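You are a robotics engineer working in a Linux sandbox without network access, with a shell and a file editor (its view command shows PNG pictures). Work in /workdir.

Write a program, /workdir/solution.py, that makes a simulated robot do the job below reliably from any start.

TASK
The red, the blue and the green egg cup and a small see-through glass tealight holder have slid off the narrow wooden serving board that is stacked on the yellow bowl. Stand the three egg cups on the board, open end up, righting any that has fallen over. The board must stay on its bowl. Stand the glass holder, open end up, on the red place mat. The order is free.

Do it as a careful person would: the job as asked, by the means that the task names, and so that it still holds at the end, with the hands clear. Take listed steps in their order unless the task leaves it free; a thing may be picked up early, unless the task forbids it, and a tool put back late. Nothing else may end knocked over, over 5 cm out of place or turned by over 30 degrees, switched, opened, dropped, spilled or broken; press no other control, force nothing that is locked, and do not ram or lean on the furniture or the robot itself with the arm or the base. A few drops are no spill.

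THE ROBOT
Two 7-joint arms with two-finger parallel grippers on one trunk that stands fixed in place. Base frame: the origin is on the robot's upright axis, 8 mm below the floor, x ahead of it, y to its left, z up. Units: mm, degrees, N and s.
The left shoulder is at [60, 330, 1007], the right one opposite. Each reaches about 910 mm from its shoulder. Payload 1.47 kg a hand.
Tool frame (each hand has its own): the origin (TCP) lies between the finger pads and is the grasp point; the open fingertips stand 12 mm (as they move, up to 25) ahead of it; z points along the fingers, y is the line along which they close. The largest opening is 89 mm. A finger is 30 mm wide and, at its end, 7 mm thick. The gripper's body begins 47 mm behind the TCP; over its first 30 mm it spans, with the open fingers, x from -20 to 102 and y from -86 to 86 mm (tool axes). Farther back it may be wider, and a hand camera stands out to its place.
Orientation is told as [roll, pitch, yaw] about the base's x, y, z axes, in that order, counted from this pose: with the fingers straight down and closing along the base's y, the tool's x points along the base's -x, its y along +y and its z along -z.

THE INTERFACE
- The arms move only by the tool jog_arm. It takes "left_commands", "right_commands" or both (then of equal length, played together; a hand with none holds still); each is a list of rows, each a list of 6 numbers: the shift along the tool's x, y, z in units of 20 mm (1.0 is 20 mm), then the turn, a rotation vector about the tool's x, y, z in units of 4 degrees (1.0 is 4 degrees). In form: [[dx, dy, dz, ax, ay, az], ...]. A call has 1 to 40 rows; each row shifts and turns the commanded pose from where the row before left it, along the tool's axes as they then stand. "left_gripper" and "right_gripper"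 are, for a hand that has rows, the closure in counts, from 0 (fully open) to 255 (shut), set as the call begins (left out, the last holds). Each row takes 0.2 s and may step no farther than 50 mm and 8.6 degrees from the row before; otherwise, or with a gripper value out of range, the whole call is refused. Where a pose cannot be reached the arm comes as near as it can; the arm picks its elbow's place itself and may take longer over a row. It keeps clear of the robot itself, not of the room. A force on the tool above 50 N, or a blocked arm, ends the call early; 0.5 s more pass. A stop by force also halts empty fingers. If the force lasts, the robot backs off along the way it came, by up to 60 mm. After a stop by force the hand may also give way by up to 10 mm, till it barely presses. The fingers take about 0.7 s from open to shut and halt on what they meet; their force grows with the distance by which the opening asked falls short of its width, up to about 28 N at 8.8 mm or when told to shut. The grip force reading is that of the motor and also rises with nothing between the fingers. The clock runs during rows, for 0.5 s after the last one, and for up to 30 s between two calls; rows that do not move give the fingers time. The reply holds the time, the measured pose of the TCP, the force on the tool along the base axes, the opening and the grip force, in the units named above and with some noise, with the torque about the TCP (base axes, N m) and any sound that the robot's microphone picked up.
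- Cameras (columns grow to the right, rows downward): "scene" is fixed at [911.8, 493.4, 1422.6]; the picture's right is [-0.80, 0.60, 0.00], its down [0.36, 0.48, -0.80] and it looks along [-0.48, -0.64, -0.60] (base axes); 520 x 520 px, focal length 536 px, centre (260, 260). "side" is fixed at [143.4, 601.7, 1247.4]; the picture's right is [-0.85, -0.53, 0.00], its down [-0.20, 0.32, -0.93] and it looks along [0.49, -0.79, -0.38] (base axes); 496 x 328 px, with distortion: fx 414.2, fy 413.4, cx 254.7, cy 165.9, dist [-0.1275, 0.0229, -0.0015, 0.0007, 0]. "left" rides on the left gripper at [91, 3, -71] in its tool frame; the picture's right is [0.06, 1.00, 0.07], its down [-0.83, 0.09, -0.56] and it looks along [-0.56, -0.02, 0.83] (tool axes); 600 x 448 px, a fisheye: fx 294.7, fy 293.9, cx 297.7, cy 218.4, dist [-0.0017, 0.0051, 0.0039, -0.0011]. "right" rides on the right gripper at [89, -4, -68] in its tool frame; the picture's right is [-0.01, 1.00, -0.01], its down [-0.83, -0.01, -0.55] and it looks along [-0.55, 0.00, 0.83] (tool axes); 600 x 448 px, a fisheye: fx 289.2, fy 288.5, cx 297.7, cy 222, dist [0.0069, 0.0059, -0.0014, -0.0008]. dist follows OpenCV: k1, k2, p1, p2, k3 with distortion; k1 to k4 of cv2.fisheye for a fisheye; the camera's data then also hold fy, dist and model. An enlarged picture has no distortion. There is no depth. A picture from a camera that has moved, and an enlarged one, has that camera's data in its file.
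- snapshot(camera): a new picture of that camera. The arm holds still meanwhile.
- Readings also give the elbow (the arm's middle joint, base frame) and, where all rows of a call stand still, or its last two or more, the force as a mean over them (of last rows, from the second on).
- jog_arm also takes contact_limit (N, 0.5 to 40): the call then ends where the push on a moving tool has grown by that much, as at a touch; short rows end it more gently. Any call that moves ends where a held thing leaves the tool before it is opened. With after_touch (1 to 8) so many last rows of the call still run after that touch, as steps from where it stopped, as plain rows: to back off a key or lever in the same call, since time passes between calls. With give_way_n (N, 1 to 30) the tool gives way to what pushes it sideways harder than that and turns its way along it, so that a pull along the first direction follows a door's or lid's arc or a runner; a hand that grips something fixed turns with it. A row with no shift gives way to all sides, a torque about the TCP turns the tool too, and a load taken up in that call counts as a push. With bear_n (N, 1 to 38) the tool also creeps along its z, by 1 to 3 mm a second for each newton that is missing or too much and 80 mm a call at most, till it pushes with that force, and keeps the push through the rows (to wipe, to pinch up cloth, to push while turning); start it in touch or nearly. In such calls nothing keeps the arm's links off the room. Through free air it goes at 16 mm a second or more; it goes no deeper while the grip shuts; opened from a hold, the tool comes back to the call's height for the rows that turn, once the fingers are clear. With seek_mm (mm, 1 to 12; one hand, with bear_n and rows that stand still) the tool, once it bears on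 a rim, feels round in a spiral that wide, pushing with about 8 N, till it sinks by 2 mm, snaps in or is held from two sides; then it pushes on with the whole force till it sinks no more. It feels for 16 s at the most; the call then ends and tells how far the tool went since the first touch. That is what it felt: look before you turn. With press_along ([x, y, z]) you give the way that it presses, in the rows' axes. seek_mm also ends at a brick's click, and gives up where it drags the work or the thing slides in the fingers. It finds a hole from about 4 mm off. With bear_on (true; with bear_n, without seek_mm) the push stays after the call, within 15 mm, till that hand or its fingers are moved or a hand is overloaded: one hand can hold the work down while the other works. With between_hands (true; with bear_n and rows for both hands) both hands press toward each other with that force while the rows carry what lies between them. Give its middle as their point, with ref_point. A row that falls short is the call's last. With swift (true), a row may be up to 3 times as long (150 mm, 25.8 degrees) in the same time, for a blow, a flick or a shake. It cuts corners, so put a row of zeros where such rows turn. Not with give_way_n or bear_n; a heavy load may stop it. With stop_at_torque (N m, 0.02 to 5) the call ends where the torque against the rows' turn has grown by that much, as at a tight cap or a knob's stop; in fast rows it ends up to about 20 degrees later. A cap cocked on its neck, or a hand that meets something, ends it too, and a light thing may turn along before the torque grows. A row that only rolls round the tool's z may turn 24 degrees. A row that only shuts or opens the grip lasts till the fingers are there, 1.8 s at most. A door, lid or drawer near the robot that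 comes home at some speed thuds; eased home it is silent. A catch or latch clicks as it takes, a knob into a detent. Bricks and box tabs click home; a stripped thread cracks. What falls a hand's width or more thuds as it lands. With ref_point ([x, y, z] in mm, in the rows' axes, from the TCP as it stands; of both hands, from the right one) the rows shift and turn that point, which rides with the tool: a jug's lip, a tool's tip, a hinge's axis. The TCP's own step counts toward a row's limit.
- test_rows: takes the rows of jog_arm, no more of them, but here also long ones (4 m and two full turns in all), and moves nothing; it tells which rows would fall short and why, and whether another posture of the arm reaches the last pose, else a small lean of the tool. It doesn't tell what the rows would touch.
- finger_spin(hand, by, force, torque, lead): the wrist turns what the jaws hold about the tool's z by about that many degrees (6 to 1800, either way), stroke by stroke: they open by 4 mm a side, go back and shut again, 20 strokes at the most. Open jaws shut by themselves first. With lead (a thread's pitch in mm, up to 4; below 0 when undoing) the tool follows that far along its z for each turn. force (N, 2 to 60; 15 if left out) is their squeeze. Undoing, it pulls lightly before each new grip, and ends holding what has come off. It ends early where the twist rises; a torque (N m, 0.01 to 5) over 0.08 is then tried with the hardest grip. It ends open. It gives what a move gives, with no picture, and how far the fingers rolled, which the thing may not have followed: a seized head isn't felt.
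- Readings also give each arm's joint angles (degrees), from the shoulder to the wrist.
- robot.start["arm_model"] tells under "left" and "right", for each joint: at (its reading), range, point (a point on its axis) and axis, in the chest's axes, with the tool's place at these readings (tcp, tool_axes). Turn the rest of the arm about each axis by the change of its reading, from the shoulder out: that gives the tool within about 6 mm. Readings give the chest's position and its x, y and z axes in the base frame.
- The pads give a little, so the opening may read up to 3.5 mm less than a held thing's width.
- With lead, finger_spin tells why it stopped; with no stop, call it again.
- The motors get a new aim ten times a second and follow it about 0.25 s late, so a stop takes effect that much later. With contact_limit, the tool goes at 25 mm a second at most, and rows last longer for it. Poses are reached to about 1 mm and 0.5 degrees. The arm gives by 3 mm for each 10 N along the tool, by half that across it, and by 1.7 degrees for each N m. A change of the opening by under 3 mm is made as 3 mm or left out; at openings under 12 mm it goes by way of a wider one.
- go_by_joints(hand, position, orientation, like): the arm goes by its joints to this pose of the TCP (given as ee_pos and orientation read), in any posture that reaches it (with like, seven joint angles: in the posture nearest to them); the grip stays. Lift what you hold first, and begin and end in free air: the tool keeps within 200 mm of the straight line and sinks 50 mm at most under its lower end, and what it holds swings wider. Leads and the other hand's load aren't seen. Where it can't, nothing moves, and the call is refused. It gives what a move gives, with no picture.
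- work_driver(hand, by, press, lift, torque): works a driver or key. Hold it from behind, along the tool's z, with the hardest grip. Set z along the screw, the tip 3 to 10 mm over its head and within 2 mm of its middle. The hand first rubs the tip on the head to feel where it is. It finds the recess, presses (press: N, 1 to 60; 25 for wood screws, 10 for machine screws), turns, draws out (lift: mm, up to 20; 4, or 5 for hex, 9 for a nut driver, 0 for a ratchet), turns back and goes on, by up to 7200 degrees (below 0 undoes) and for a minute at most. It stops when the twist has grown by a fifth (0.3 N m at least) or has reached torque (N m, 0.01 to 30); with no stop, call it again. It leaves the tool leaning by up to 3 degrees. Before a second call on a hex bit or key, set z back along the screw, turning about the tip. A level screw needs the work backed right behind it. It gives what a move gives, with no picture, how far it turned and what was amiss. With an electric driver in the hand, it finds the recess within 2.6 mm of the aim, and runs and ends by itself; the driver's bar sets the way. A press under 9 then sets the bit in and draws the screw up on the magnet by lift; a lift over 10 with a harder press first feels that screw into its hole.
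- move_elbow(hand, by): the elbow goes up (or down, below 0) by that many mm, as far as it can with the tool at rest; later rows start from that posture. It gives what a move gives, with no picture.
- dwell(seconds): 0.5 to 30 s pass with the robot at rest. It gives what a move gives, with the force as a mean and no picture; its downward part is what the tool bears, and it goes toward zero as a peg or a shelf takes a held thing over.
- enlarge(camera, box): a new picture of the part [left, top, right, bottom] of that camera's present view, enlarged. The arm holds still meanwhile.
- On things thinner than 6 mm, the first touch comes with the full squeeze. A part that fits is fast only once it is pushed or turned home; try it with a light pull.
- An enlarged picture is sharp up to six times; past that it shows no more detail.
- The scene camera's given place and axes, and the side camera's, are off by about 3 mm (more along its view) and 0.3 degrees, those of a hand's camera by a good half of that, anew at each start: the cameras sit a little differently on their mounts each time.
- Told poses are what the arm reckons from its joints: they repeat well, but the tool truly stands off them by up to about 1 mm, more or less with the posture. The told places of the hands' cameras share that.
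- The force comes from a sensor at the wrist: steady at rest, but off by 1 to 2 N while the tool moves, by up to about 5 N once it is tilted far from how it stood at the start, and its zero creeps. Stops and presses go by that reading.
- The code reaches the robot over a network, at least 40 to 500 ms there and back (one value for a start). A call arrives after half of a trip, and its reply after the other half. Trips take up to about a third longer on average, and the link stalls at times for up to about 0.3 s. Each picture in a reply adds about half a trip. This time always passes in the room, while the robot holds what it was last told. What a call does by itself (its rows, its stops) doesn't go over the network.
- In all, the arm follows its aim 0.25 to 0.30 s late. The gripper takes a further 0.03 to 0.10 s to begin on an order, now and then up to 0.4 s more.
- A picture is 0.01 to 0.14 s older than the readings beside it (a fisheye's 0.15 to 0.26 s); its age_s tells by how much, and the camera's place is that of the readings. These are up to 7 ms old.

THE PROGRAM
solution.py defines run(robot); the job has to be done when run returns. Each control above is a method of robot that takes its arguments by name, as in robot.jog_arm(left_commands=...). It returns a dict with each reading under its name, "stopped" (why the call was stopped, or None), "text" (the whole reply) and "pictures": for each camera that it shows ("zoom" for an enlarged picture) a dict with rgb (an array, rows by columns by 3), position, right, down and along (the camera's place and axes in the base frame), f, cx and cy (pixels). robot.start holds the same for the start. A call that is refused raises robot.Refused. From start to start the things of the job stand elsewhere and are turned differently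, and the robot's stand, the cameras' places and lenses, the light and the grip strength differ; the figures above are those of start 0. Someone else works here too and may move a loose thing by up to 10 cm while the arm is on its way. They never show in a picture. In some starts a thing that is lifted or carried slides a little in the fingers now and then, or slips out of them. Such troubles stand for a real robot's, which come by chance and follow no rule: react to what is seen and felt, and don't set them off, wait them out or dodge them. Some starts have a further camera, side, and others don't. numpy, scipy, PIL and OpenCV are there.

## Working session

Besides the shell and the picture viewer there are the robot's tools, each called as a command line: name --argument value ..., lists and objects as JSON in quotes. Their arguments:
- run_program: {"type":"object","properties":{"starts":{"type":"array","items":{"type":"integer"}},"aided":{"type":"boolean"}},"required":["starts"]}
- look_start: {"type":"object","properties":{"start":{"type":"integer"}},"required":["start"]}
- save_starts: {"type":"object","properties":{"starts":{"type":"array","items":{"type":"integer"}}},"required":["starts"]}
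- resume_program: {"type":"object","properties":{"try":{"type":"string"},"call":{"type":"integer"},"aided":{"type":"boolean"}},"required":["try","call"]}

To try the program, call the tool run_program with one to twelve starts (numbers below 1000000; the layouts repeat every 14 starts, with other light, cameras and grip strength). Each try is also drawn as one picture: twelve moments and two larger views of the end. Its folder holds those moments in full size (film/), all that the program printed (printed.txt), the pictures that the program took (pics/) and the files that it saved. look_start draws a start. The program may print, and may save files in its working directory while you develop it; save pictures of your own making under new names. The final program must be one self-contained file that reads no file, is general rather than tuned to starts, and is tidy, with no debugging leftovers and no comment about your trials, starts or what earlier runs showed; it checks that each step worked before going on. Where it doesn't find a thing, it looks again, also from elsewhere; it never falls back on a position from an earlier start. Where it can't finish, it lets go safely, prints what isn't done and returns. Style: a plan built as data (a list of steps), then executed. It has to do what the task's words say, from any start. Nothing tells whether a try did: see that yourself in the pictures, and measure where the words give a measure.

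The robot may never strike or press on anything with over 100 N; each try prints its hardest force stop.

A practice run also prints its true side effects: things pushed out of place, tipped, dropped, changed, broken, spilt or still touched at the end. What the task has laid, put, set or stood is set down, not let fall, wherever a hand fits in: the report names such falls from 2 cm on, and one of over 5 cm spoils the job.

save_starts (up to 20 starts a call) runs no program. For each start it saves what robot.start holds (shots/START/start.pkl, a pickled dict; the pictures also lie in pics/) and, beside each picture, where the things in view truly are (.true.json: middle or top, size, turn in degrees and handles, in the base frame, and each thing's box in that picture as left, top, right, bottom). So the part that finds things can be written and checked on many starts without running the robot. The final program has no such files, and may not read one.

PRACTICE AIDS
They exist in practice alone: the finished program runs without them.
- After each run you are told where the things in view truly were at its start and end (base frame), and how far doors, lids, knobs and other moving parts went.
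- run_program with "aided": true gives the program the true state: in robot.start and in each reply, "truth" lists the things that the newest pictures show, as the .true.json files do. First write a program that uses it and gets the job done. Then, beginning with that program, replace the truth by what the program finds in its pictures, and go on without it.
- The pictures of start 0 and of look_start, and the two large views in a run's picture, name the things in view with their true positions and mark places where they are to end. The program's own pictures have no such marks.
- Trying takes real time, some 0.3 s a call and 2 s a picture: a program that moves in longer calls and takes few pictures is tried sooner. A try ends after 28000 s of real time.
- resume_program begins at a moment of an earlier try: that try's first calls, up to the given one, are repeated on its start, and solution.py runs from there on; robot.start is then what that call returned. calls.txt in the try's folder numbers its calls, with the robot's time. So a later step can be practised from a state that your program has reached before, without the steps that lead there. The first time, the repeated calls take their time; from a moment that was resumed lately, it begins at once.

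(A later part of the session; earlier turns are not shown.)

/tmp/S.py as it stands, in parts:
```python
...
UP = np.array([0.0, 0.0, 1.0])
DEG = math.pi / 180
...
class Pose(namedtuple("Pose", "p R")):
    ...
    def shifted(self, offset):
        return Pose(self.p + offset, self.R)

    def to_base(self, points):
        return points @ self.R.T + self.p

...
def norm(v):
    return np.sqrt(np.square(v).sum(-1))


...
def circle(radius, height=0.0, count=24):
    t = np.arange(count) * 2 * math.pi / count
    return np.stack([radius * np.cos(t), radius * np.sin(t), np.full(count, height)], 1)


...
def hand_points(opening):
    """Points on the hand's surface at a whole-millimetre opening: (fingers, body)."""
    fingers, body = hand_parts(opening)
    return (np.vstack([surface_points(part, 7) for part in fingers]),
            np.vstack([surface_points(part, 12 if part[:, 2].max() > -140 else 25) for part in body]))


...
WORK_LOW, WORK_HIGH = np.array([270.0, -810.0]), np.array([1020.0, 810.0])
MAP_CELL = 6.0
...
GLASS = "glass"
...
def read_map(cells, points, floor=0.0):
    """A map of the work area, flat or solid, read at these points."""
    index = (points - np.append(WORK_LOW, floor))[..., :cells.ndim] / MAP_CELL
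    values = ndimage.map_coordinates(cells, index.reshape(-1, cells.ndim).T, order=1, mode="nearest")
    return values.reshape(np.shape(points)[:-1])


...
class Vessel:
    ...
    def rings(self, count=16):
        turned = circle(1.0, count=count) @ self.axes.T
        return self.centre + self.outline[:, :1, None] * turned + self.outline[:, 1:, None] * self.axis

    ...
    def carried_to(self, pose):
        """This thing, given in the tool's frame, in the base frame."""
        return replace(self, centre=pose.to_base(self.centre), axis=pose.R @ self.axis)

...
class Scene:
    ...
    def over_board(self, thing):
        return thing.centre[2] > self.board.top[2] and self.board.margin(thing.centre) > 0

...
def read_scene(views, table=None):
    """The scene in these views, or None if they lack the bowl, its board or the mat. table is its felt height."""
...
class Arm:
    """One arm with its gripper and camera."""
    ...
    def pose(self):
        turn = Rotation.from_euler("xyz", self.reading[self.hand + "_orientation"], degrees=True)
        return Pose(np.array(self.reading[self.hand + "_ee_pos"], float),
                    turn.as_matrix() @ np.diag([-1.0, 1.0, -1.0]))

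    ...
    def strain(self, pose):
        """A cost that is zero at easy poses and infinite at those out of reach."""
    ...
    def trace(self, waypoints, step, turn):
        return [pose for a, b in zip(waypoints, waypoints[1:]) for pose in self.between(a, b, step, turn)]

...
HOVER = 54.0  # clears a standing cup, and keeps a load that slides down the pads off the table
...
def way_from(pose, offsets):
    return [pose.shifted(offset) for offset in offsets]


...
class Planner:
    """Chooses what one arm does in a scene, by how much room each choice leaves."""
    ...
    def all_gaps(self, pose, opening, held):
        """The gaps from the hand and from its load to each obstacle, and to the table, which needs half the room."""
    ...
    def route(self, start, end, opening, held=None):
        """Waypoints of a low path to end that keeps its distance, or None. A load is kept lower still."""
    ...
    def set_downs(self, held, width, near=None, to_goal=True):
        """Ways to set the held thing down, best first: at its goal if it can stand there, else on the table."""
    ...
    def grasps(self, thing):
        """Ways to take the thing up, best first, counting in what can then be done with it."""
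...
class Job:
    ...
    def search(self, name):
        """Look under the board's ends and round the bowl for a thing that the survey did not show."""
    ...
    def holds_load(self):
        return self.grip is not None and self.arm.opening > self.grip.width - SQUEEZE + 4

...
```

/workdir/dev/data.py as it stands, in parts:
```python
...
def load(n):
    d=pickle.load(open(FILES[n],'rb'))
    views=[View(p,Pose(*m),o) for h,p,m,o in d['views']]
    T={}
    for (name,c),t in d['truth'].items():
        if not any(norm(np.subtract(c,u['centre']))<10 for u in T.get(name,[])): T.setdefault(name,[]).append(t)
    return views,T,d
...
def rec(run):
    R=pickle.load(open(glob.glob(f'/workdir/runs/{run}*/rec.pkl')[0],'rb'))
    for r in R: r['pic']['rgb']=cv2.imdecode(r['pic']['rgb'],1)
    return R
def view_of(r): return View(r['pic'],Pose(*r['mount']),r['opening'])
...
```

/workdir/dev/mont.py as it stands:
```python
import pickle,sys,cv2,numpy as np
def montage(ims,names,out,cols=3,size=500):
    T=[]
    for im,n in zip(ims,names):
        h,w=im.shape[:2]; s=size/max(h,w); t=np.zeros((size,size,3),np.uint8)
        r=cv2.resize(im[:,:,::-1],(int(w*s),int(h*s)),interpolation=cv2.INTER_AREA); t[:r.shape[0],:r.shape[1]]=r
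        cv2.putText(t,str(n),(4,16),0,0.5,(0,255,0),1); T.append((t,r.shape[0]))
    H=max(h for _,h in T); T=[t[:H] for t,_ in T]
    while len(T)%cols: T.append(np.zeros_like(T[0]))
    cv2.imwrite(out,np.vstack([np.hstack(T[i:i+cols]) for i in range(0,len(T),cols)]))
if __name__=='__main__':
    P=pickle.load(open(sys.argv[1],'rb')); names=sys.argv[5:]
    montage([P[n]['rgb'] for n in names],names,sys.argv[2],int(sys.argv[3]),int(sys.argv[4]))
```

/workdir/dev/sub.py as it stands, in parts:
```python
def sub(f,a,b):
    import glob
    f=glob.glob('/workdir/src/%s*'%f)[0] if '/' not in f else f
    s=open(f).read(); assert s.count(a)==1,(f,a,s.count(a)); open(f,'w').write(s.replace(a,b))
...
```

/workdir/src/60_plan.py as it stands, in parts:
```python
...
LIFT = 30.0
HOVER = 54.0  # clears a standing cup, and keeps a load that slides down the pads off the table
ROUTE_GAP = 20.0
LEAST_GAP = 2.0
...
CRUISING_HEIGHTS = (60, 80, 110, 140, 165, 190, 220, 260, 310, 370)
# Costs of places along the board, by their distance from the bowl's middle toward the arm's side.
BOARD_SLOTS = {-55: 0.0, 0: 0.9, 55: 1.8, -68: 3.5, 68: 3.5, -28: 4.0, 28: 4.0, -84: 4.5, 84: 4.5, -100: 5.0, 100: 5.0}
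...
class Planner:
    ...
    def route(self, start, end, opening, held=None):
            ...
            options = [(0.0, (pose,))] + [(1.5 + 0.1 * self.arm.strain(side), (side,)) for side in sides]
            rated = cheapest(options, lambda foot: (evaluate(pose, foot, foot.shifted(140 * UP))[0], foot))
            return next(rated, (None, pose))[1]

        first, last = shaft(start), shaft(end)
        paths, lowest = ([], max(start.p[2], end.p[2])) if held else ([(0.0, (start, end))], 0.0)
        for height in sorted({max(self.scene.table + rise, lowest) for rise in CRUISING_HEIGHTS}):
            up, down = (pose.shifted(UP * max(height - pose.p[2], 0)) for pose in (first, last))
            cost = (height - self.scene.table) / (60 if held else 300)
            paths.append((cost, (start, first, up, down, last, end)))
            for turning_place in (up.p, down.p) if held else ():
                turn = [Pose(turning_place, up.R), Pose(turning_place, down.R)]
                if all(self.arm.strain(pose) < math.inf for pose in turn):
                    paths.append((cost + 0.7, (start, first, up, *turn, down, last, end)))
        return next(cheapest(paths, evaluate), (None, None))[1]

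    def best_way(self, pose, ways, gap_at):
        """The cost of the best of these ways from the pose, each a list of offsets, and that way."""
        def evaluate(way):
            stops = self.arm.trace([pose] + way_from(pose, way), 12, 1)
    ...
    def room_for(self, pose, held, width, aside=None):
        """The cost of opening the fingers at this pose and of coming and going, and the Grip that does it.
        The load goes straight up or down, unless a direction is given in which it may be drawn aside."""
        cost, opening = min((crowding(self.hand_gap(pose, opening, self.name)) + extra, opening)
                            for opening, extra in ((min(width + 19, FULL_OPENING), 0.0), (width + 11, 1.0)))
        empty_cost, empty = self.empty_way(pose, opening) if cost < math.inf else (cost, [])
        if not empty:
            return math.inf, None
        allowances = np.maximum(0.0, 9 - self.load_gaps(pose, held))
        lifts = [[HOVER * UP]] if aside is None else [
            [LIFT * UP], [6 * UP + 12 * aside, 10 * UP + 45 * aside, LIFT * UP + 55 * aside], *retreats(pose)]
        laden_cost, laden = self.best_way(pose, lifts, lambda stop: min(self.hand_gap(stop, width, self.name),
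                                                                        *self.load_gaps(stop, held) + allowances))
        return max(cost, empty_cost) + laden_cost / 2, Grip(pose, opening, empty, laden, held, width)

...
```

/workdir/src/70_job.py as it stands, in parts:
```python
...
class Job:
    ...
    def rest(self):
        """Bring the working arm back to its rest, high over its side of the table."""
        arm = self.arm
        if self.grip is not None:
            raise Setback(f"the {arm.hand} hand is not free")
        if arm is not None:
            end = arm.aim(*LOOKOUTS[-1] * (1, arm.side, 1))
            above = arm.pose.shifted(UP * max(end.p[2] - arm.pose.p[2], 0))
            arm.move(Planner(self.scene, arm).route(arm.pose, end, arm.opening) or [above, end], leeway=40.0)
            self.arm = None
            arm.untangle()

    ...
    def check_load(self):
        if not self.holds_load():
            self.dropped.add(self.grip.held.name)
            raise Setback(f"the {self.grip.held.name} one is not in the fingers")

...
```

View /workdir/view/a.png

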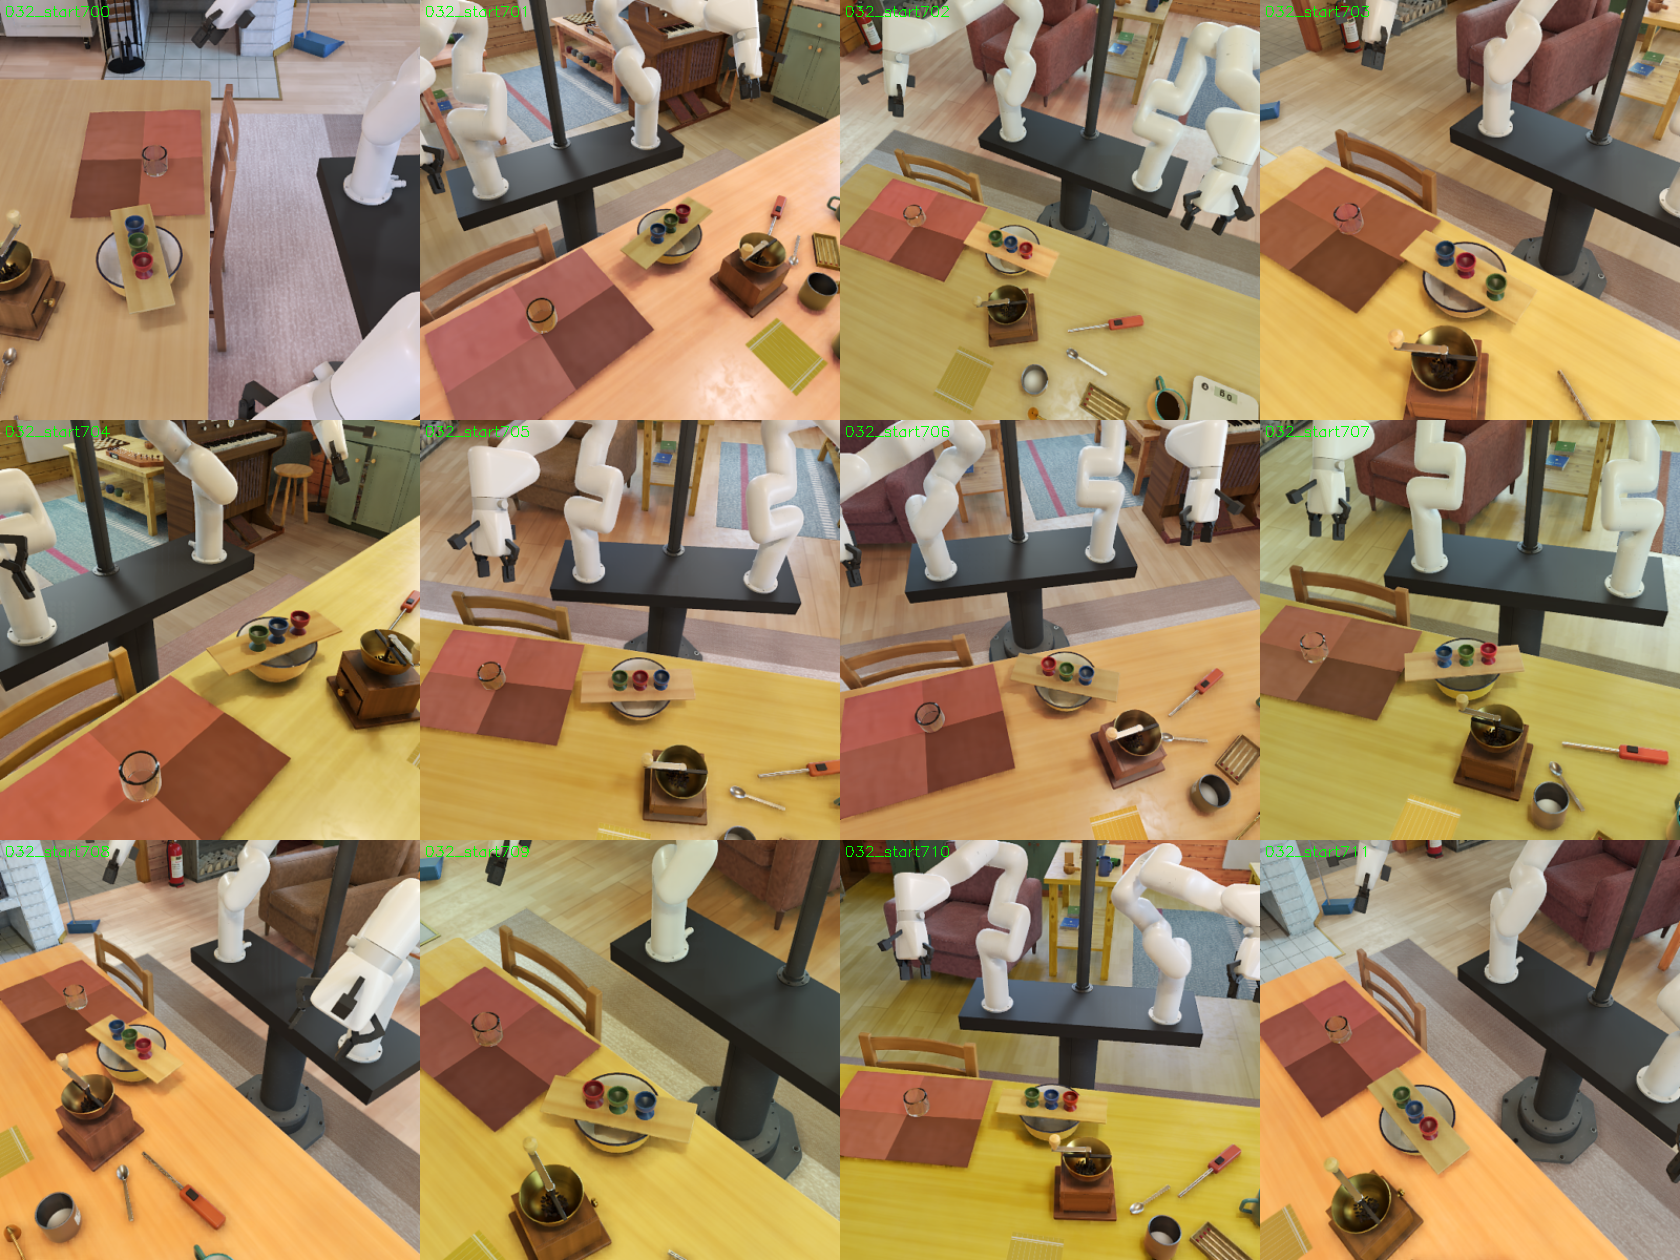

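```bash
cd /workdir && for f in runs/019_start*/printed.txt; do echo "$f: $(tr '\n' ' ' < $f | cut -c1-300)"; done; sed -n '/inspect glass/,/inspect \(red\|blue\|green\)/p' runs/019_start464/log.txt | cut -c1-200 | head -50; python3 - <<'E'
import glob,re,collections
dz=[];tops=collections.Counter();held=collections.Counter()
for f in sorted(glob.glob('runs/*/log.txt')):
    for m in re.finditer(r'put glass\n(.*?)(?=\n#\d+ t\d+ )',open(f).read(),re.S):
        b=m[1]; r=re.search(r'release dz (\S+)',b); t=re.search(r'top(\d+)',b); h=re.search(r't(-?\d+) r\S+ w\S+ held\[(.*?)\]',b)
        if r: dz.append((float(r[1]),f[5:-8]))
        if t: tops[(f[5:8]>='020',t[1])]+=1
        if h: held[(h[1],' '.join(h[2].split()))]+=1
print(len(dz),[d for d in dz if abs(d[0])>3]); print(tops); print(held)
E
```

```text
runs/019_start436/printed.txt: 
runs/019_start444/printed.txt: 
runs/019_start445/printed.txt: Setback: the green one is not in the fingers. 
runs/019_start446/printed.txt: 
runs/019_start448/printed.txt: 
runs/019_start450/printed.txt: 
runs/019_start454/printed.txt: Setback: the red one is not in the fingers. 
runs/019_start459/printed.txt: Setback: the red one is not where it was expected. 
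runs/019_start460/printed.txt: 
runs/019_start464/printed.txt: Setback: the glass one finds no footing. Setback: the glass one finds no footing. 
#24 t68 inspect glass
    at [ 518.3 -132.8  769.9] tilt0 err [ 0.3 -0.8  0.9] tilt 0
#31 t84 pick glass
    p[ 518.3 -132.8  775.9] h60 t0 r0 w68+19 held[0.0 0.0 6.0] [ 0.0  0.0 -1.0] gap14.1 top99 cpu0
    at [ 518.2 -131.3  769.9] tilt0 err [0.2 0.7 0.9] tilt 0
    gripped 65.7 [-0.6, -0.7, 1.4] [7.7, 23.7, 15.9, 121.6, -10.4, 36.2, -29.5]
    opening 65.2
#37 t101 put glass
    p[ 660.0 -402.0  777.4] h33 t0 r0 w68+19 held[0.0 0.0 6.0] [ 0.0  0.0 -1.0] gap95.9 top67 cpu0
   #40 stop: stopped in row 3 (right hand): the force on the tool changed by as much as was asked; the  [660.2, -402.0, 807.7] [-0.2, 0.9, 1.2] 64.8
    p[ 660.0 -402.0  777.4] h33 t0 r0 w68+19 held[0.0 0.0 6.0] [ 0.0  0.0 -1.0] gap95.9 top67 cpu0
   #44 stop: stopped in row 3 (right hand): the force on the tool changed by as much as was asked; the  [660.1, -401.7, 807.7] [0.1, 0.0, -1.6] 64.8
    p[ 660.0 -402.0  777.4] h33 t0 r0 w68+19 held[0.0 0.0 6.0] [ 0.0  0.0 -1.0] gap95.9 top67 cpu0
   #48 stop: stopped in row 2 (right hand): the force on the tool changed by as much as was asked; the  [660.2, -401.6, 807.7] [0.1, 0.0, -1.8] 64.8
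  SETBACK the glass one finds no footing [ 660.6 -401.7  808.0] 64.8 [-10.7, 36.1, 4.7, 93.5, -3.6, 50.4, -37.6]
#49 t117 put glass
    p[ 645.0 -360.0  775.9] h33 t0 r0 w68+19 held[0.0 0.0 6.0] [ 0.0  0.0 -1.0] gap93.3 top67 cpu0
   #52 stop: stopped in row 3 (right hand): the force on the tool changed by as much as was asked; the  [645.3, -360.0, 807.8] [0.2, -0.2, -1.5] 64.8
    p[ 645.0 -360.0  775.9] h33 t0 r0 w68+19 held[0.0 0.0 6.0] [ 0.0  0.0 -1.0] gap93.3 top67 cpu0
   #56 stop: stopped in row 3 (right hand): the force on the tool changed by as much as was asked; the  [645.4, -360.1, 807.8] [0.5, -0.5, -1.1] 64.8
    p[ 645.0 -360.0  775.9] h33 t0 r0 w68+19 held[0.0 0.0 6.0] [ 0.0  0.0 -1.0] gap93.3 top67 cpu0
   #60 stop: stopped in row 3 (right hand): the force on the tool changed by as much as was asked; the  [645.2, -360.1, 807.8] [0.1, -0.4, -0.7] 64.8
  SETBACK the glass one finds no footing [ 645.7 -360.2  808.0] 64.8 [-7.5, 32.9, 5.3, 99.0, -3.9, 48.2, -32.9]
   #62 stop: stopped in row 3 (right hand): the force on the tool changed by as much as was asked; the  [645.8, -360.2, 807.8] [0.1, -0.3, -1.8] 64.8
    release dz 31.9
#64 t136 survey
    table 740.9 board [636.6  12.3 827.5] 92.6 | red [671 231 761] 86 | blue [452 535 766] 16 | green [488 146 762] 0 | glass [ 645 -364  770] 0 cpu19
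#81 t162 inspect glass
    at [ 645.2 -362.1  769.9] tilt0 err [ 1.2 -1.1  0.9] tilt 0
#87 t192 pick glass
    p[ 645.0 -362.1  776.3] h-0 t20 r0 w68+19 held[-2.0  0.0  6.0] [ 0.3  0.0 -0.9] gap30.6 top95 cpu0
    at [ 645.3 -362.3  769.9] tilt0 err [ 1.3 -1.3  0.9] tilt 0
    gripped 65.7 [2.1, 0.7, 1.5] [-2.9, 29.1, 0.1, 120.3, 4.8, 10.3, -7.5]
    opening 65.7
#93 t209 put glass
    p[ 731.8 -534.0  777.8] h-12 t20 r0 w68+19 held[-2.0  0.0  6.0] [ 0.3  0.0 -0.9] gap64.0 top67 cpu0
   #97 stop: stopped in row 18 (right hand): the force on the tool changed by as much as was asked; the [732.2, -533.8, 777.9] [1.1, -0.3, -1.2] 65.7
    release dz 0.1
    at [ 734.0 -534.1  771.4] tilt0 err [ 2.0 -0.1  1.4] tilt 0
#100 t225 inspect blue
87 [(28.0, '013_start68'), (75.9, '017_start423'), (31.9, '019_start464'), (4.4, '020_start505'), (4.4, '029_start90217'), (28.0, '031_start43')]
Counter({(False, '66'): 17, (True, '90'): 14, (False, '140'): 12, (False, '67'): 9, (False, '110'): 8, (False, '80'): 5, (True, '91'): 5, (True, '110'): 5, (True, '140'): 3, (False, '170'): 2, (False, '165'): 2, (True, '165'): 2, (False, '200'): 1, (False, '220'): 1, (False, '68'): 1, (True, '190'): 1})
Counter({('0', '0.0 0.0 6.0'): 40, ('20', '-2.0 0.0 6.0'): 36, ('40', '-6.0 0.0 8.0'): 4, ('0', '0.0 0.0 8.0'): 1, ('-10', '0.0 0.0 38.0'): 1, ('52', '-4.0 0.0 8.0'): 1, ('40', '-4.0 0.0 6.0'): 1, ('30', '-4.0 0.0 6.0'): 1, ('40', '6.0 0.0 8.0'): 1, ('52', '6.0 0.0 8.0'): 1, ('30', '-2.0 0.0 4.0'): 1})
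```

```bash
cd /workdir && cat dev/eval_plan.py dev/data.py dev/sub.py; ls /tmp/*.pkl; python3 - <<'E'
import glob,re
for f in sorted(glob.glob('runs/0[23]*/log.txt')):
    t=open(f).read()
    for m in re.finditer(r'pick glass\n(.*?)\n.*?put glass\n(.*?)\n',t,re.S):
        n=int(f.split('start')[1].split('/')[0]); print(n%14,n,m[1][4:60],'->',m[2][4:40],re.search(r'top\d+',m[2])[0])
E
```

```text
import sys; sys.path.insert(0,'dev')
from data import *
np.set_printoptions(precision=0,suppress=True,linewidth=200,floatmode='fixed')
scenes=pickle.load(open('/tmp/scenes.pkl','rb'))
def desc(pl,g):
    lean,h=lean_and_heading(g.pose.R); R=g.pose.R
    return 'h%.0f t%.0f r%.0f spin%.0f gap%.1f op%.0f'%(h/DEG,math.atan2(R[2,0],-R[2,2])/DEG,math.asin(R[2,1])/DEG,pl.arm.posture(g.pose)[1]/DEG,pl.hand_gap(g.pose,g.opening,pl.name),g.opening-g.width)
for n in (list(map(int,sys.argv[1:])) or sorted(scenes)):
    sc=scenes[n]; robot=types.SimpleNamespace(start=pickle.load(open(f'shots/{n}/start.pkl','rb')))
    arms={h:Arm(robot,h) for h in HANDS}
    for nm in CUPS: sc.things[nm]=replace(sc.things[nm],outline=CUP_OUTLINE).resting_on(sc.table)
    for nm in (GLASS,'green','blue','red') if n!=6 else (GLASS,'red','green','blue'):
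        for k in range(4):
            if sc.in_place(nm): break
            t=time.time(); pl=Planner(sc,arms['right' if nm==GLASS else 'left'],nm)
            c,g=next(pl.grasps(sc.things[nm]),(None,None))
            if g is None: print(n,nm,'NO GRASP'); break
            c2,p=next(pl.set_downs(g.held,g.width,g.pose))
            r=pl.route(g.pose.shifted(g.laden_way[-1]),p.pose.shifted(p.laden_way[-1]),g.width,g.held)
            t0=sc.things[nm].tilt; sc.things[nm]=th=g.held.carried_to(p.pose)
            top=r and round(max(w.p[2] for w in r)-sc.table)
            if c>8 or t0>0.1 or not r or top>200: print(n,nm,'%.0f>%.0f'%(t0/DEG,th.tilt/DEG),'c%.1f'%c,desc(pl,g),g.held.centre[::2],'END' if abs(g.held.axis[1])>.7 else 'w%.0f'%g.width,'=> c%.1f'%c2,desc(pl,p),th.centre,top,r and len(r),'%.0fs'%(time.time()-t),flush=True)
import sys,glob,pickle,re,time,types
sys.path.insert(0,'/workdir/dev')
from mont import montage
S=types.ModuleType('S'); sys.modules['S']=S
_src=''.join(open(f).read() for f in sorted(glob.glob('/workdir/src/*.py')))
open('/tmp/S.py','w').write(_src)
exec(compile(_src,'/tmp/S.py','exec'),S.__dict__)
S.Board=S.Slab
globals().update({k:v for k,v in S.__dict__.items() if not k.startswith('__')})
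FILES={int(re.search(r'start(\d+)',f).group(1)):f for f in sorted(glob.glob('/workdir/runs/*/survey.pkl'))}
def load(n):
    d=pickle.load(open(FILES[n],'rb'))
    views=[View(p,Pose(*m),o) for h,p,m,o in d['views']]
    T={}
    for (name,c),t in d['truth'].items():
        if not any(norm(np.subtract(c,u['centre']))<10 for u in T.get(name,[])): T.setdefault(name,[]).append(t)
    return views,T,d
def save(im,f): cv2.imwrite(f,np.ascontiguousarray(im[:,:,::-1]) if im.ndim==3 else im)
def rec(run):
    R=pickle.load(open(glob.glob(f'/workdir/runs/{run}*/rec.pkl')[0],'rb'))
    for r in R: r['pic']['rgb']=cv2.imdecode(r['pic']['rgb'],1)
    return R
def view_of(r): return View(r['pic'],Pose(*r['mount']),r['opening'])
def vessel(n,c,a): return Vessel(n,c,a,GLASS_OUTLINE if n==GLASS else CUP_OUTLINE)
def draw(v,th,im,col=(0,255,255)):
    for ring in th.rings(32): cv2.polylines(im,[np.int32(np.clip(v.project(ring),-5000,5000))],True,col,1)
    return im
def scene_of(r):
    t,b,bowl=r['scene']; z=np.zeros(work_grid(0).shape[:2])
    return Scene(t,Board(*b),Vessel('bowl',bowl,UP,BOWL_OUTLINE),z,z+200,z,{k:vessel(k,*x) for k,x in r['things'].items()})
def true_of(r,th):
    c=[t for t in r['truth'] or [] if t['name']==('tealight holder' if th.name==GLASS else 'egg cup')]
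    return min(c,key=lambda t:norm(th.centre-t['centre'])) if c else None
np.set_printoptions(precision=1,suppress=True,linewidth=200,floatmode='fixed')
def sub(f,a,b):
    import glob
    f=glob.glob('/workdir/src/%s*'%f)[0] if '/' not in f else f
    s=open(f).read(); assert s.count(a)==1,(f,a,s.count(a)); open(f,'w').write(s.replace(a,b))
def between(f,a,b,new):
    import glob
    f=glob.glob('/workdir/src/%s*'%f)[0] if '/' not in f else f
    s=open(f).read(); assert s.count(a)==1,(f,a,s.count(a)); i=s.index(a); j=s.index(b,i) if b else len(s); open(f,'w').write(s[:i]+new+s[j:])
/tmp/cache.pkl
/tmp/glazes.pkl
/tmp/like.pkl
/tmp/monte.pkl
/tmp/sc423.pkl
/tmp/sc436.pkl
/tmp/scenes.pkl
2 464 p[ 518.5 -132.6  775.9] h60 t0 r0 w68+19 held[0.0 0.0 6. -> p[ 660.0 -402.0  777.4] h33 t0 r0 w6 top90
10 500 p[ 563.8 -184.7  793.6] h-20 t0 r0 w68+19 held[0.0 0.0 6 -> p[ 678.0 -444.0  795.1] h-46 t0 r0 w top90
11 501 p[ 567.4 -131.7  793.8] h20 t20 r0 w68+19 held[-2.0  0.0 -> p[ 671.8 -408.0  795.3] h-15 t20 r0  top91
12 502 p[456.0 -43.1 791.8] h40 t20 r-0 w68+19 held[-2.0  0.0   -> p[ 629.8 -462.0  793.3] h-10 t20 r0  top140
13 503 p[ 517.6 -143.2  791.2] h0 t10 r0 w68+19 held[-2.0  0.0  -> p[ 647.6 -440.3  788.7] h-87 t40 r0  top165
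0 504 p[ 536.1 -168.1  793.2] h20 t20 r0 w68+19 held[-2.0  0.0 -> p[ 641.8 -473.9  794.7] h-19 t20 r0  top91
1 505 p[521.3 -93.5 786.8] h60 t0 r0 w68+19 held[0.0 0.0 6.0]  -> p[ 672.0 -330.0  788.3] h31 t0 r0 w6 top90
2 506 p[ 518.4 -131.5  775.7] h60 t0 r0 w68+19 held[0.0 0.0 6. -> p[ 660.0 -396.0  777.2] h33 t0 r0 w6 top90
3 507 p[ 562.9 -106.8  787.9] h20 t20 r0 w68+19 held[-2.0  0.0 -> p[ 713.8 -396.0  789.4] h-12 t20 r0  top110
4 508 p[ 502.6 -119.1  792.1] h10 t20 r0 w68+19 held[-2.0  0.0 -> p[ 653.8 -407.9  793.6] h-29 t20 r0  top110
12 1006 p[457.2 -40.0 792.9] h40 t20 r-0 w68+19 held[-2.0  0.0   -> p[ 629.8 -462.0  794.4] h-10 t20 r0  top165
5 1041 p[ 470.9 -225.8  789.2] h50 t0 r0 w68+19 held[0.0 0.0 6. -> p[ 576.0 -552.0  790.7] h6 t0 r0 w68 top90
5 1055 p[ 470.5 -225.7  789.2] h50 t0 r0 w68+19 held[0.0 0.0 6. -> p[ 576.0 -564.0  790.7] h6 t0 r0 w68 top90
8 1058 p[ 551.1 -104.8  783.7] h20 t20 r0 w68+19 held[-2.0  0.0 -> p[ 683.8 -378.0  785.2] h-16 t20 r0  top91
9 1087 p[ 552.7 -101.5  789.5] h30 t20 r0 w68+19 held[-2.0  0.0 -> p[ 647.8 -384.0  791.0] h1 t20 r0 w6 top91
8 204 p[ 551.2 -103.1  782.8] h30 t20 r0 w68+19 held[-2.0  0.0 -> p[ 683.8 -354.0  784.3] h-1 t20 r0 w top110
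8 610 p[ 551.5 -102.9  783.7] h20 t20 r0 w68+19 held[-2.0  0.0 -> p[ 677.8 -324.0  785.2] h-1 t20 r0 w top110
1 90217 p[521.9 -92.5 787.7] h-10 t0 r0 w68+19 held[0.0 0.0 6.0] -> p[ 666.0 -318.0  789.2] h-28 t0 r0 w top90
0 1008 p[ 534.9 -167.0  793.6] h60 t0 r0 w68+19 held[0.0 0.0 6. -> p[ 642.0 -474.0  795.1] h26 t0 r0 w6 top90
9 1017 p[ 552.9 -101.9  790.2] h30 t20 r0 w68+19 held[-2.0  0.0 -> p[ 653.8 -384.0  791.7] h2 t20 r0 w6 top110
10 1018 p[ 562.5 -185.0  793.7] h-20 t0 r0 w68+19 held[0.0 0.0 6 -> p[ 672.0 -438.0  795.2] h-46 t0 r0 w top90
10 1060 p[ 560.6 -184.9  793.3] h-20 t0 r0 w68+19 held[0.0 0.0 6 -> p[ 672.0 -438.0  794.8] h-46 t0 r0 w top90
11 1061 p[ 563.7 -132.2  794.0] h20 t20 r0 w68+19 held[-2.0  0.0 -> p[ 666.0 -398.0  789.3] h-90 t52 r0  top140
13 1063 p[ 515.3 -143.1  791.2] h10 t20 r0 w68+19 held[-2.0  0.0 -> p[ 653.8 -413.9  792.7] h-27 t20 r-0 top140
7 1071 p[ 466.2 -182.6  788.6] h50 t0 r0 w68+19 held[0.0 0.0 6. -> p[ 570.0 -522.0  790.1] h3 t0 r0 w68 top90
4 1096 p[ 501.8 -118.6  789.4] h-10 t30 r0 w68+19 held[-2.0  0. -> p[ 653.8 -401.8  790.9] h-44 t30 r0  top190
8 1100 p[ 551.4 -103.1  783.5] h20 t20 r0 w68+19 held[-2.0  0.0 -> p[ 683.8 -336.0  785.0] h-1 t20 r0 w top91
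2 1108 p[ 517.3 -131.0  775.1] h60 t0 r0 w68+19 held[0.0 0.0 6. -> p[ 654.0 -384.0  776.6] h33 t0 r0 w6 top90
1 43 p[523.5 -92.5 787.8] h60 t0 r0 w68+19 held[0.0 0.0 6.0]  -> p[ 672.0 -318.0  789.3] h32 t0 r0 w6 top90
5 47 p[ 471.9 -225.2  789.1] h50 t0 r0 w68+19 held[0.0 0.0 6. -> p[ 576.0 -552.0  790.6] h6 t0 r0 w68 top90
```

```bash
cd /workdir && cat dev/surveys.py; cat > dev/eval_carry.py <<'E'
import sys; sys.path.insert(0,'dev')
from data import *
import os
if not os.path.exists('/tmp/scenes2.pkl'):
    out={}
    for f in sorted(glob.glob('runs/03[12]*/rec.pkl')+glob.glob('runs/029*/rec.pkl')+glob.glob('runs/020*/rec.pkl')):
        run=f.split('/')[1]; R=rec(run); views=[view_of(r) for r in R if r['step']==('survey',)][:8]
        table=[r['scene'][0] for r in R if r['scene']][-1]
        out[int(run.split('start')[1])]=read_scene(views,table)
    pickle.dump(out,open('/tmp/scenes2.pkl','wb'))
scenes=pickle.load(open('/tmp/scenes2.pkl','rb'))
for n in sorted(scenes,key=lambda n:n%14):
    sc=scenes[n]; robot=types.SimpleNamespace(start=pickle.load(open(f'shots/{n%14}/start.pkl','rb')))
    pl=Planner(sc,Arm(robot,'right'),GLASS)
    c,g=next(pl.grasps(sc.things[GLASS])); c2,p=next(pl.set_downs(g.held,g.width,g.pose)); t=time.time()
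    a=g.pose.shifted(g.laden_way[-1]); r=pl.route(a,p.pose.shifted(p.laden_way[-1]),g.width,g.held); t=time.time()-t
    tr=pl.arm.trace([a]+r,10,5*DEG); gaps=np.array([pl.all_gaps(q,g.width,g.held)[:-1].min() for q in tr])
    print(n%14,n,'foot %.0f'%(max(g.held.carried_to(q).rings()[...,2].min() for q in tr)-sc.table),'gap0 %.0f min %.0f'%(pl.all_gaps(a,g.width,g.held)[:-1].min(),gaps.min()),'edge %.0f/%.0f'%(read_map(sc.top,a.p),min(read_map(sc.top,q.p) for q in tr)),'pts',len(r),'len %.0f'%sum(norm(x.p-y.p) for x,y in zip(tr,tr[1:])),'%.1fs'%t,flush=True)
E
python3 dev/eval_carry.py
```

```text
"""caches every recorded survey as /tmp/sv/NAME.pkl: (records, truth)"""
import sys,os; sys.path.insert(0,'/workdir/dev')
from data import *
os.makedirs('/tmp/sv',exist_ok=True)
def build():
    for d in sorted(glob.glob('/workdir/runs/*/rec.pkl')):
        run=d.split('/')[-2]
        if glob.glob(f'/tmp/sv/{run}_*'): continue
        R=[r for r in pickle.load(open(d,'rb')) if r['step'] and r['step'][0]=='survey' and r['pic'].get('model')=='fisheye']
        for i in range(0,len(R)-7,8):
            T={}
            for r in R[i:i+8]:
                for t in r['truth'] or []:
                    if 'centre' in t and not any(norm(np.subtract(t['centre'],u['centre']))<10 for u in T.get(t['name'],[])): T.setdefault(t['name'],[]).append(t)
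            pickle.dump(([(r['pic'],r['mount'],r['opening']) for r in R[i:i+8]],T),open(f'/tmp/sv/{run}_{i//8}.pkl','wb'))
    for n in FILES:
        if os.path.exists(f'/tmp/sv/old{n}.pkl'): continue
        _,T,d=load(n); pickle.dump(([(p,m,o) for h,p,m,o in d['views']],T),open(f'/tmp/sv/old{n}.pkl','wb'))
def tweak(rgb,sat=1,gain=(1,1,1)):
    f=rgb.astype(np.float32); g=f@np.float32([.3,.59,.11]); f=g[...,None]+sat*(f-g[...,None])
    return np.uint8(np.clip(f*gain,0,255))
def survey(name,sat=1,gain=(1,1,1)):
    V,T=pickle.load(open(f'/tmp/sv/{name}.pkl','rb')); views=[]
    for p,m,o in V:
        p=dict(p)
        if p['rgb'].ndim<3: p['rgb']=cv2.imdecode(p['rgb'],1)
        p['rgb']=tweak(p['rgb'],sat,gain); views.append(View(p,Pose(*m),o))
    return views,T
def names(): return sorted(os.path.basename(f)[:-4] for f in glob.glob('/tmp/sv/*.pkl'))
def bare(name,sat=1):
    """the scene before things are found"""
    f=f'/tmp/sv/bare/{name}_1.0.pkl'; os.makedirs('/tmp/sv/bare',exist_ok=True)
    views,T=survey(name,sat)
    if not os.path.exists(f):
        class Stop(Exception): pass
        def grab(v,c,s,n): pickle.dump((c,s),open(f,'wb')); raise Stop
        old,S.find_cup=S.find_cup,grab
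        try: read_scene(views)
        except Stop: pass
        S.find_cup=old
    sc=pickle.load(open(f,'rb'))[1]
    return views,T,[table_colour(v,sc.bowl.centre,sc.table) for v in views],sc
if __name__=='__main__':
    build(); print(len(names()),names())
    v,T=survey('013_start64_0'); print(len(v),T['egg cup'][0],T['tealight holder'],list(T))
    print([len(survey(n)[0]) for n in names() if n.startswith('old')])
Still running in the background as job /tmp/bash_jobs.1000/cd8edbb0128b (pid 14571).
```

```bash
cd /workdir && J=/tmp/bash_jobs.1000/cd8edbb0128b; for i in $(seq 1 110); do [ -f $J/rc ] && break; sleep 5; done; cat $J/rc; tail -32 $J/stdout; tail -5 $J/stderr
```

```text
0
    v,T=survey('013_start64_0'); print(len(v),T['egg cup'][0],T['tealight holder'],list(T))
    print([len(survey(n)[0]) for n in names() if n.startswith('old')])
0 504 foot 55 gap0 30 min 31 edge 47/47 pts 2 len 336 0.1s
0 1008 foot 55 gap0 32 min 33 edge 49/49 pts 2 len 342 0.1s
1 505 foot 55 gap0 39 min 39 edge 48/48 pts 2 len 297 0.1s
1 90217 foot 55 gap0 39 min 40 edge 48/48 pts 2 len 295 0.1s
1 43 foot 55 gap0 28 min 34 edge 48/48 pts 2 len 291 0.1s
2 464 foot 55 gap0 21 min 24 edge 46/46 pts 2 len 321 0.1s
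2 506 foot 75 gap0 31 min 19 edge 48/48 pts 3 len 349 0.1s
2 1108 foot 55 gap0 22 min 24 edge 49/49 pts 2 len 310 0.1s
3 507 foot 75 gap0 35 min 26 edge 32/32 pts 3 len 381 0.1s
4 508 foot 77 gap0 42 min 21 edge -9/-9 pts 3 len 409 0.1s
4 1096 foot 157 gap0 23 min 23 edge -11/-11 pts 3 len 569 0.8s
5 1041 foot 55 gap0 26 min 26 edge 51/51 pts 2 len 333 0.1s
5 1055 foot 55 gap0 26 min 26 edge 53/53 pts 2 len 364 0.1s
5 47 foot 55 gap0 26 min 27 edge 51/51 pts 2 len 361 0.1s
7 1071 foot 55 gap0 26 min 26 edge 47/47 pts 2 len 372 0.1s
8 1058 foot 55 gap0 35 min 36 edge 54/54 pts 2 len 310 0.1s
8 204 foot 75 gap0 27 min 28 edge 54/54 pts 3 len 354 0.1s
8 610 foot 75 gap0 30 min 31 edge 56/56 pts 3 len 312 0.1s
8 1100 foot 55 gap0 33 min 34 edge 54/54 pts 2 len 290 0.1s
9 1087 foot 55 gap0 17 min 23 edge 103/63 pts 3 len 369 0.2s
9 1017 foot 55 gap0 17 min 20 edge 101/100 pts 3 len 311 0.3s
10 500 foot 55 gap0 38 min 27 edge 46/46 pts 2 len 293 0.1s
10 1018 foot 55 gap0 38 min 28 edge 46/46 pts 2 len 293 0.1s
10 1060 foot 55 gap0 39 min 28 edge 45/45 pts 2 len 294 0.1s
11 501 foot 55 gap0 29 min 30 edge 58/58 pts 2 len 312 0.1s
11 1061 foot 55 gap0 29 min 30 edge 56/56 pts 2 len 311 0.1s
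12 502 foot 130 gap0 16 min 17 edge 25/25 pts 4 len 623 0.7s
12 1006 foot 130 gap0 16 min 22 edge 20/-8 pts 4 len 696 0.7s
13 503 foot 155 gap0 33 min 26 edge -0/-0 pts 3 len 590 0.7s
13 1063 foot 75 gap0 59 min 18 edge -7/-7 pts 3 len 388 0.1s
```

```bash
cd /workdir && PYTHONPATH=dev python3 - <<'E'
from sub import *
sub('60','HOVER = 54.0  # clears a standing cup, and keeps a load that slides down the pads off the table\n',
 'TABLE_HOVER = 42.0  # as low as keeps a load that slides down the pads off the table\nBOARD_HOVER = 54.0  # clears a standing cup\n')
sub('60','''        lifts = [[HOVER * UP]] if aside is None else [
''','''        hover = BOARD_HOVER if self.scene.over_board(held.carried_to(pose)) else TABLE_HOVER
        lifts = [[hover * UP]] if aside is None else [
''')
sub('60','''            cost = (height - self.scene.table) / (60 if held else 300)
''','''            cost = (height - self.scene.table) / (30 if held else 300)
''')
sub('60','''                    paths.append((cost + 0.7, (start, first, up, *turn, down, last, end)))
''','''                    paths.append((cost + 0.7, (start, first, up, *turn, down, last, end)))
            for bend in way_from(up, BENDS) if held and height == lowest else ():
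                extra = norm(bend.p - up.p) + norm(down.p - bend.p) - norm(down.p - up.p)
                if read_map(self.scene.top, bend.to_base(held.centre)) > 25 and self.arm.strain(bend) < math.inf:
                    paths.append((cost + 0.2 + extra / 200, (start, first, up, bend, down, last, end)))
''')
sub('60','''# Costs of places along the board''','''BENDS = np.vstack([circle(90.0, count=12), circle(170.0, count=24)])  # ways for a load to go round things, not over
# Costs of places along the board''')
sub('70','''        if not self.holds_load():
            self.dropped.add(self.grip.held.name)
            raise''','''        if not self.holds_load():
            raise''')
sub('70','''        if self.grip is not None:
            _, way =''','''        if self.grip is not None:
            if not self.holds_load():
                self.dropped.add(self.grip.held.name)
            _, way =''')
E
python3 dev/eval_carry.py
```

```text
0 504 foot 43 gap0 30 min 31 edge 47/47 pts 2 len 325 0.1s
0 1008 foot 43 gap0 32 min 33 edge 49/49 pts 2 len 332 0.1s
1 505 foot 43 gap0 39 min 34 edge 48/48 pts 2 len 287 0.1s
1 90217 foot 43 gap0 39 min 34 edge 48/48 pts 2 len 284 0.1s
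1 43 foot 43 gap0 28 min 33 edge 48/48 pts 2 len 281 0.1s
2 464 foot 43 gap0 21 min 23 edge 46/46 pts 2 len 310 0.1s
2 506 foot 45 gap0 31 min 16 edge 48/48 pts 3 len 303 0.6s
2 1108 foot 43 gap0 22 min 24 edge 49/49 pts 2 len 299 0.1s
3 507 foot 75 gap0 35 min 26 edge 32/32 pts 3 len 393 1.0s
4 508 foot 77 gap0 42 min 21 edge -9/-9 pts 3 len 421 1.1s
4 1096 foot 157 gap0 23 min 23 edge -11/-11 pts 3 len 581 2.2s
5 1041 foot 43 gap0 26 min 25 edge 51/51 pts 2 len 322 0.1s
5 1055 foot 43 gap0 26 min 25 edge 53/53 pts 2 len 354 0.1s
5 47 foot 43 gap0 26 min 25 edge 51/51 pts 2 len 350 0.1s
7 1071 foot 43 gap0 26 min 25 edge 47/47 pts 2 len 362 0.1s
8 1058 foot 43 gap0 35 min 36 edge 54/54 pts 2 len 300 0.1s
8 204 foot 75 gap0 27 min 28 edge 54/54 pts 3 len 366 0.9s
8 610 foot 43 gap0 30 min 19 edge 56/56 pts 3 len 280 0.3s
8 1100 foot 43 gap0 33 min 34 edge 54/54 pts 2 len 279 0.1s
9 1087 foot 43 gap0 17 min 23 edge 103/63 pts 3 len 357 0.2s
9 1017 foot 43 gap0 17 min 20 edge 101/100 pts 3 len 299 0.3s
10 500 foot 43 gap0 38 min 22 edge 46/46 pts 2 len 283 0.1s
10 1018 foot 43 gap0 38 min 23 edge 46/46 pts 2 len 283 0.1s
10 1060 foot 43 gap0 39 min 23 edge 45/45 pts 2 len 284 0.1s
11 501 foot 43 gap0 29 min 27 edge 58/58 pts 2 len 302 0.1s
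11 1061 foot 43 gap0 29 min 27 edge 56/56 pts 2 len 301 0.1s
12 502 foot 130 gap0 16 min 17 edge 25/25 pts 4 len 635 2.3s
12 1006 foot 130 gap0 16 min 22 edge 20/-8 pts 4 len 708 2.7s
13 503 foot 155 gap0 33 min 26 edge -0/-0 pts 3 len 602 2.0s
13 1063 foot 75 gap0 59 min 18 edge -7/-7 pts 3 len 400 1.1s
```

```bash
cd /workdir; cat > dev/carry_map.py <<'E'
import sys; sys.path.insert(0,'dev')
from data import *
scenes=pickle.load(open('/tmp/scenes2.pkl','rb')); ims=[]
for n in map(int,sys.argv[1:]):
    sc=scenes[n]; robot=types.SimpleNamespace(start=pickle.load(open(f'shots/{n%14}/start.pkl','rb')))
    pl=Planner(sc,Arm(robot,'right'),GLASS)
    c,g=next(pl.grasps(sc.things[GLASS])); c2,p=next(pl.set_downs(g.held,g.width,g.pose))
    a=g.pose.shifted(g.laden_way[-1]); b=p.pose.shifted(p.laden_way[-1]); r=pl.route(a,b,g.width,g.held)
    low=pl.arm.trace([a,a.shifted(UP*max(b.p[2]-a.p[2],0)),b],14,.1); G=np.array([pl.all_gaps(q,g.width,g.held) for q in low])
    print(n,'laden',[w.round() for w in g.laden_way],'low straight: hand clutter/board/bowl',G[:,:3].min(0),'at',G[:,:3].argmin(0),'load',G[:,6:9].min(0),'of',len(low))
    k=6; im=cv2.applyColorMap(np.uint8(np.clip(sc.clutter,0,255)),cv2.COLORMAP_JET); im[sc.clutter==0]=(230,230,230); im[(sc.clutter==0)&(sc.top<0)]=(150,150,150); im[(sc.clutter==0)&(sc.mat>0)]=(190,190,255)
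    im=cv2.resize(im,None,fx=k,fy=k,interpolation=cv2.INTER_NEAREST)
    px=lambda P:np.int32(((np.atleast_2d(P)[:,:2]-WORK_LOW)/MAP_CELL+.5)*k)[:,::-1].copy()
    cv2.polylines(im,[cv2.convexHull(px(sc.board.corners))],True,(0,100,160),2)
    for t in (sc.bowl,sc.things[GLASS]): cv2.polylines(im,[px(t.rings()[-1])],True,(0,0,0),1)
    cv2.polylines(im,[px(np.array([g.pose.p,a.p]+[w.p for w in r]))],False,(0,160,0),2)
    q=low[G[:,:3].min(1).argmin()]
    for P in px(q.to_base(np.vstack(hand_points(68)))): cv2.circle(im,tuple(map(int,P)),1,(200,0,200),-1)
    im=im[:520,200:950].copy(); cv2.putText(im,str(n),(10,500),0,1,(0,0,0),2); ims.append(im)
cv2.imwrite('view/a.png',np.vstack([np.hstack(ims[i:i+2]) for i in range(0,len(ims),2)]))
E
python3 dev/carry_map.py 507 1096 204 502 503 1006
```

```text
507 laden [array([ 0.0,  0.0, 30.0])] low straight: hand clutter/board/bowl [ 8.1 31.5 48.1] at [5 7 0] load [53.1 29.7 44.9] of 25
1096 laden [array([-12.0,   0.0,   6.0]), array([-45.0,   0.0,  10.0]), array([-55.0,   0.0,  30.0])] low straight: hand clutter/board/bowl [-3.0 21.2 73.7] at [3 4 0] load [13.8 34.4 83.8] of 27
204 laden [array([ 0.0,  0.0, 30.0])] low straight: hand clutter/board/bowl [ 3.3 47.9 42.3] at [3 7 0] load [49.4 39.0 38.3] of 23
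502 laden [array([ 0.0,  0.0, 30.0])] low straight: hand clutter/board/bowl [26.2 -2.6 18.5] at [18 13  0] load [42.8 13.8 19.1] of 34
503 laden [array([-11.0,   5.0,   6.0]), array([-42.0,  17.0,  10.0]), array([-51.0,  21.0,  30.0])] low straight: hand clutter/board/bowl [-2.2 13.5 53.6] at [3 8 2] load [16.8 22.7 56.1] of 28
1006 laden [array([ 0.0,  0.0, 30.0])] low straight: hand clutter/board/bowl [ 3.9 -1.1 12.7] at [12  8  0] load [37.5 13.9 18.6] of 34
```

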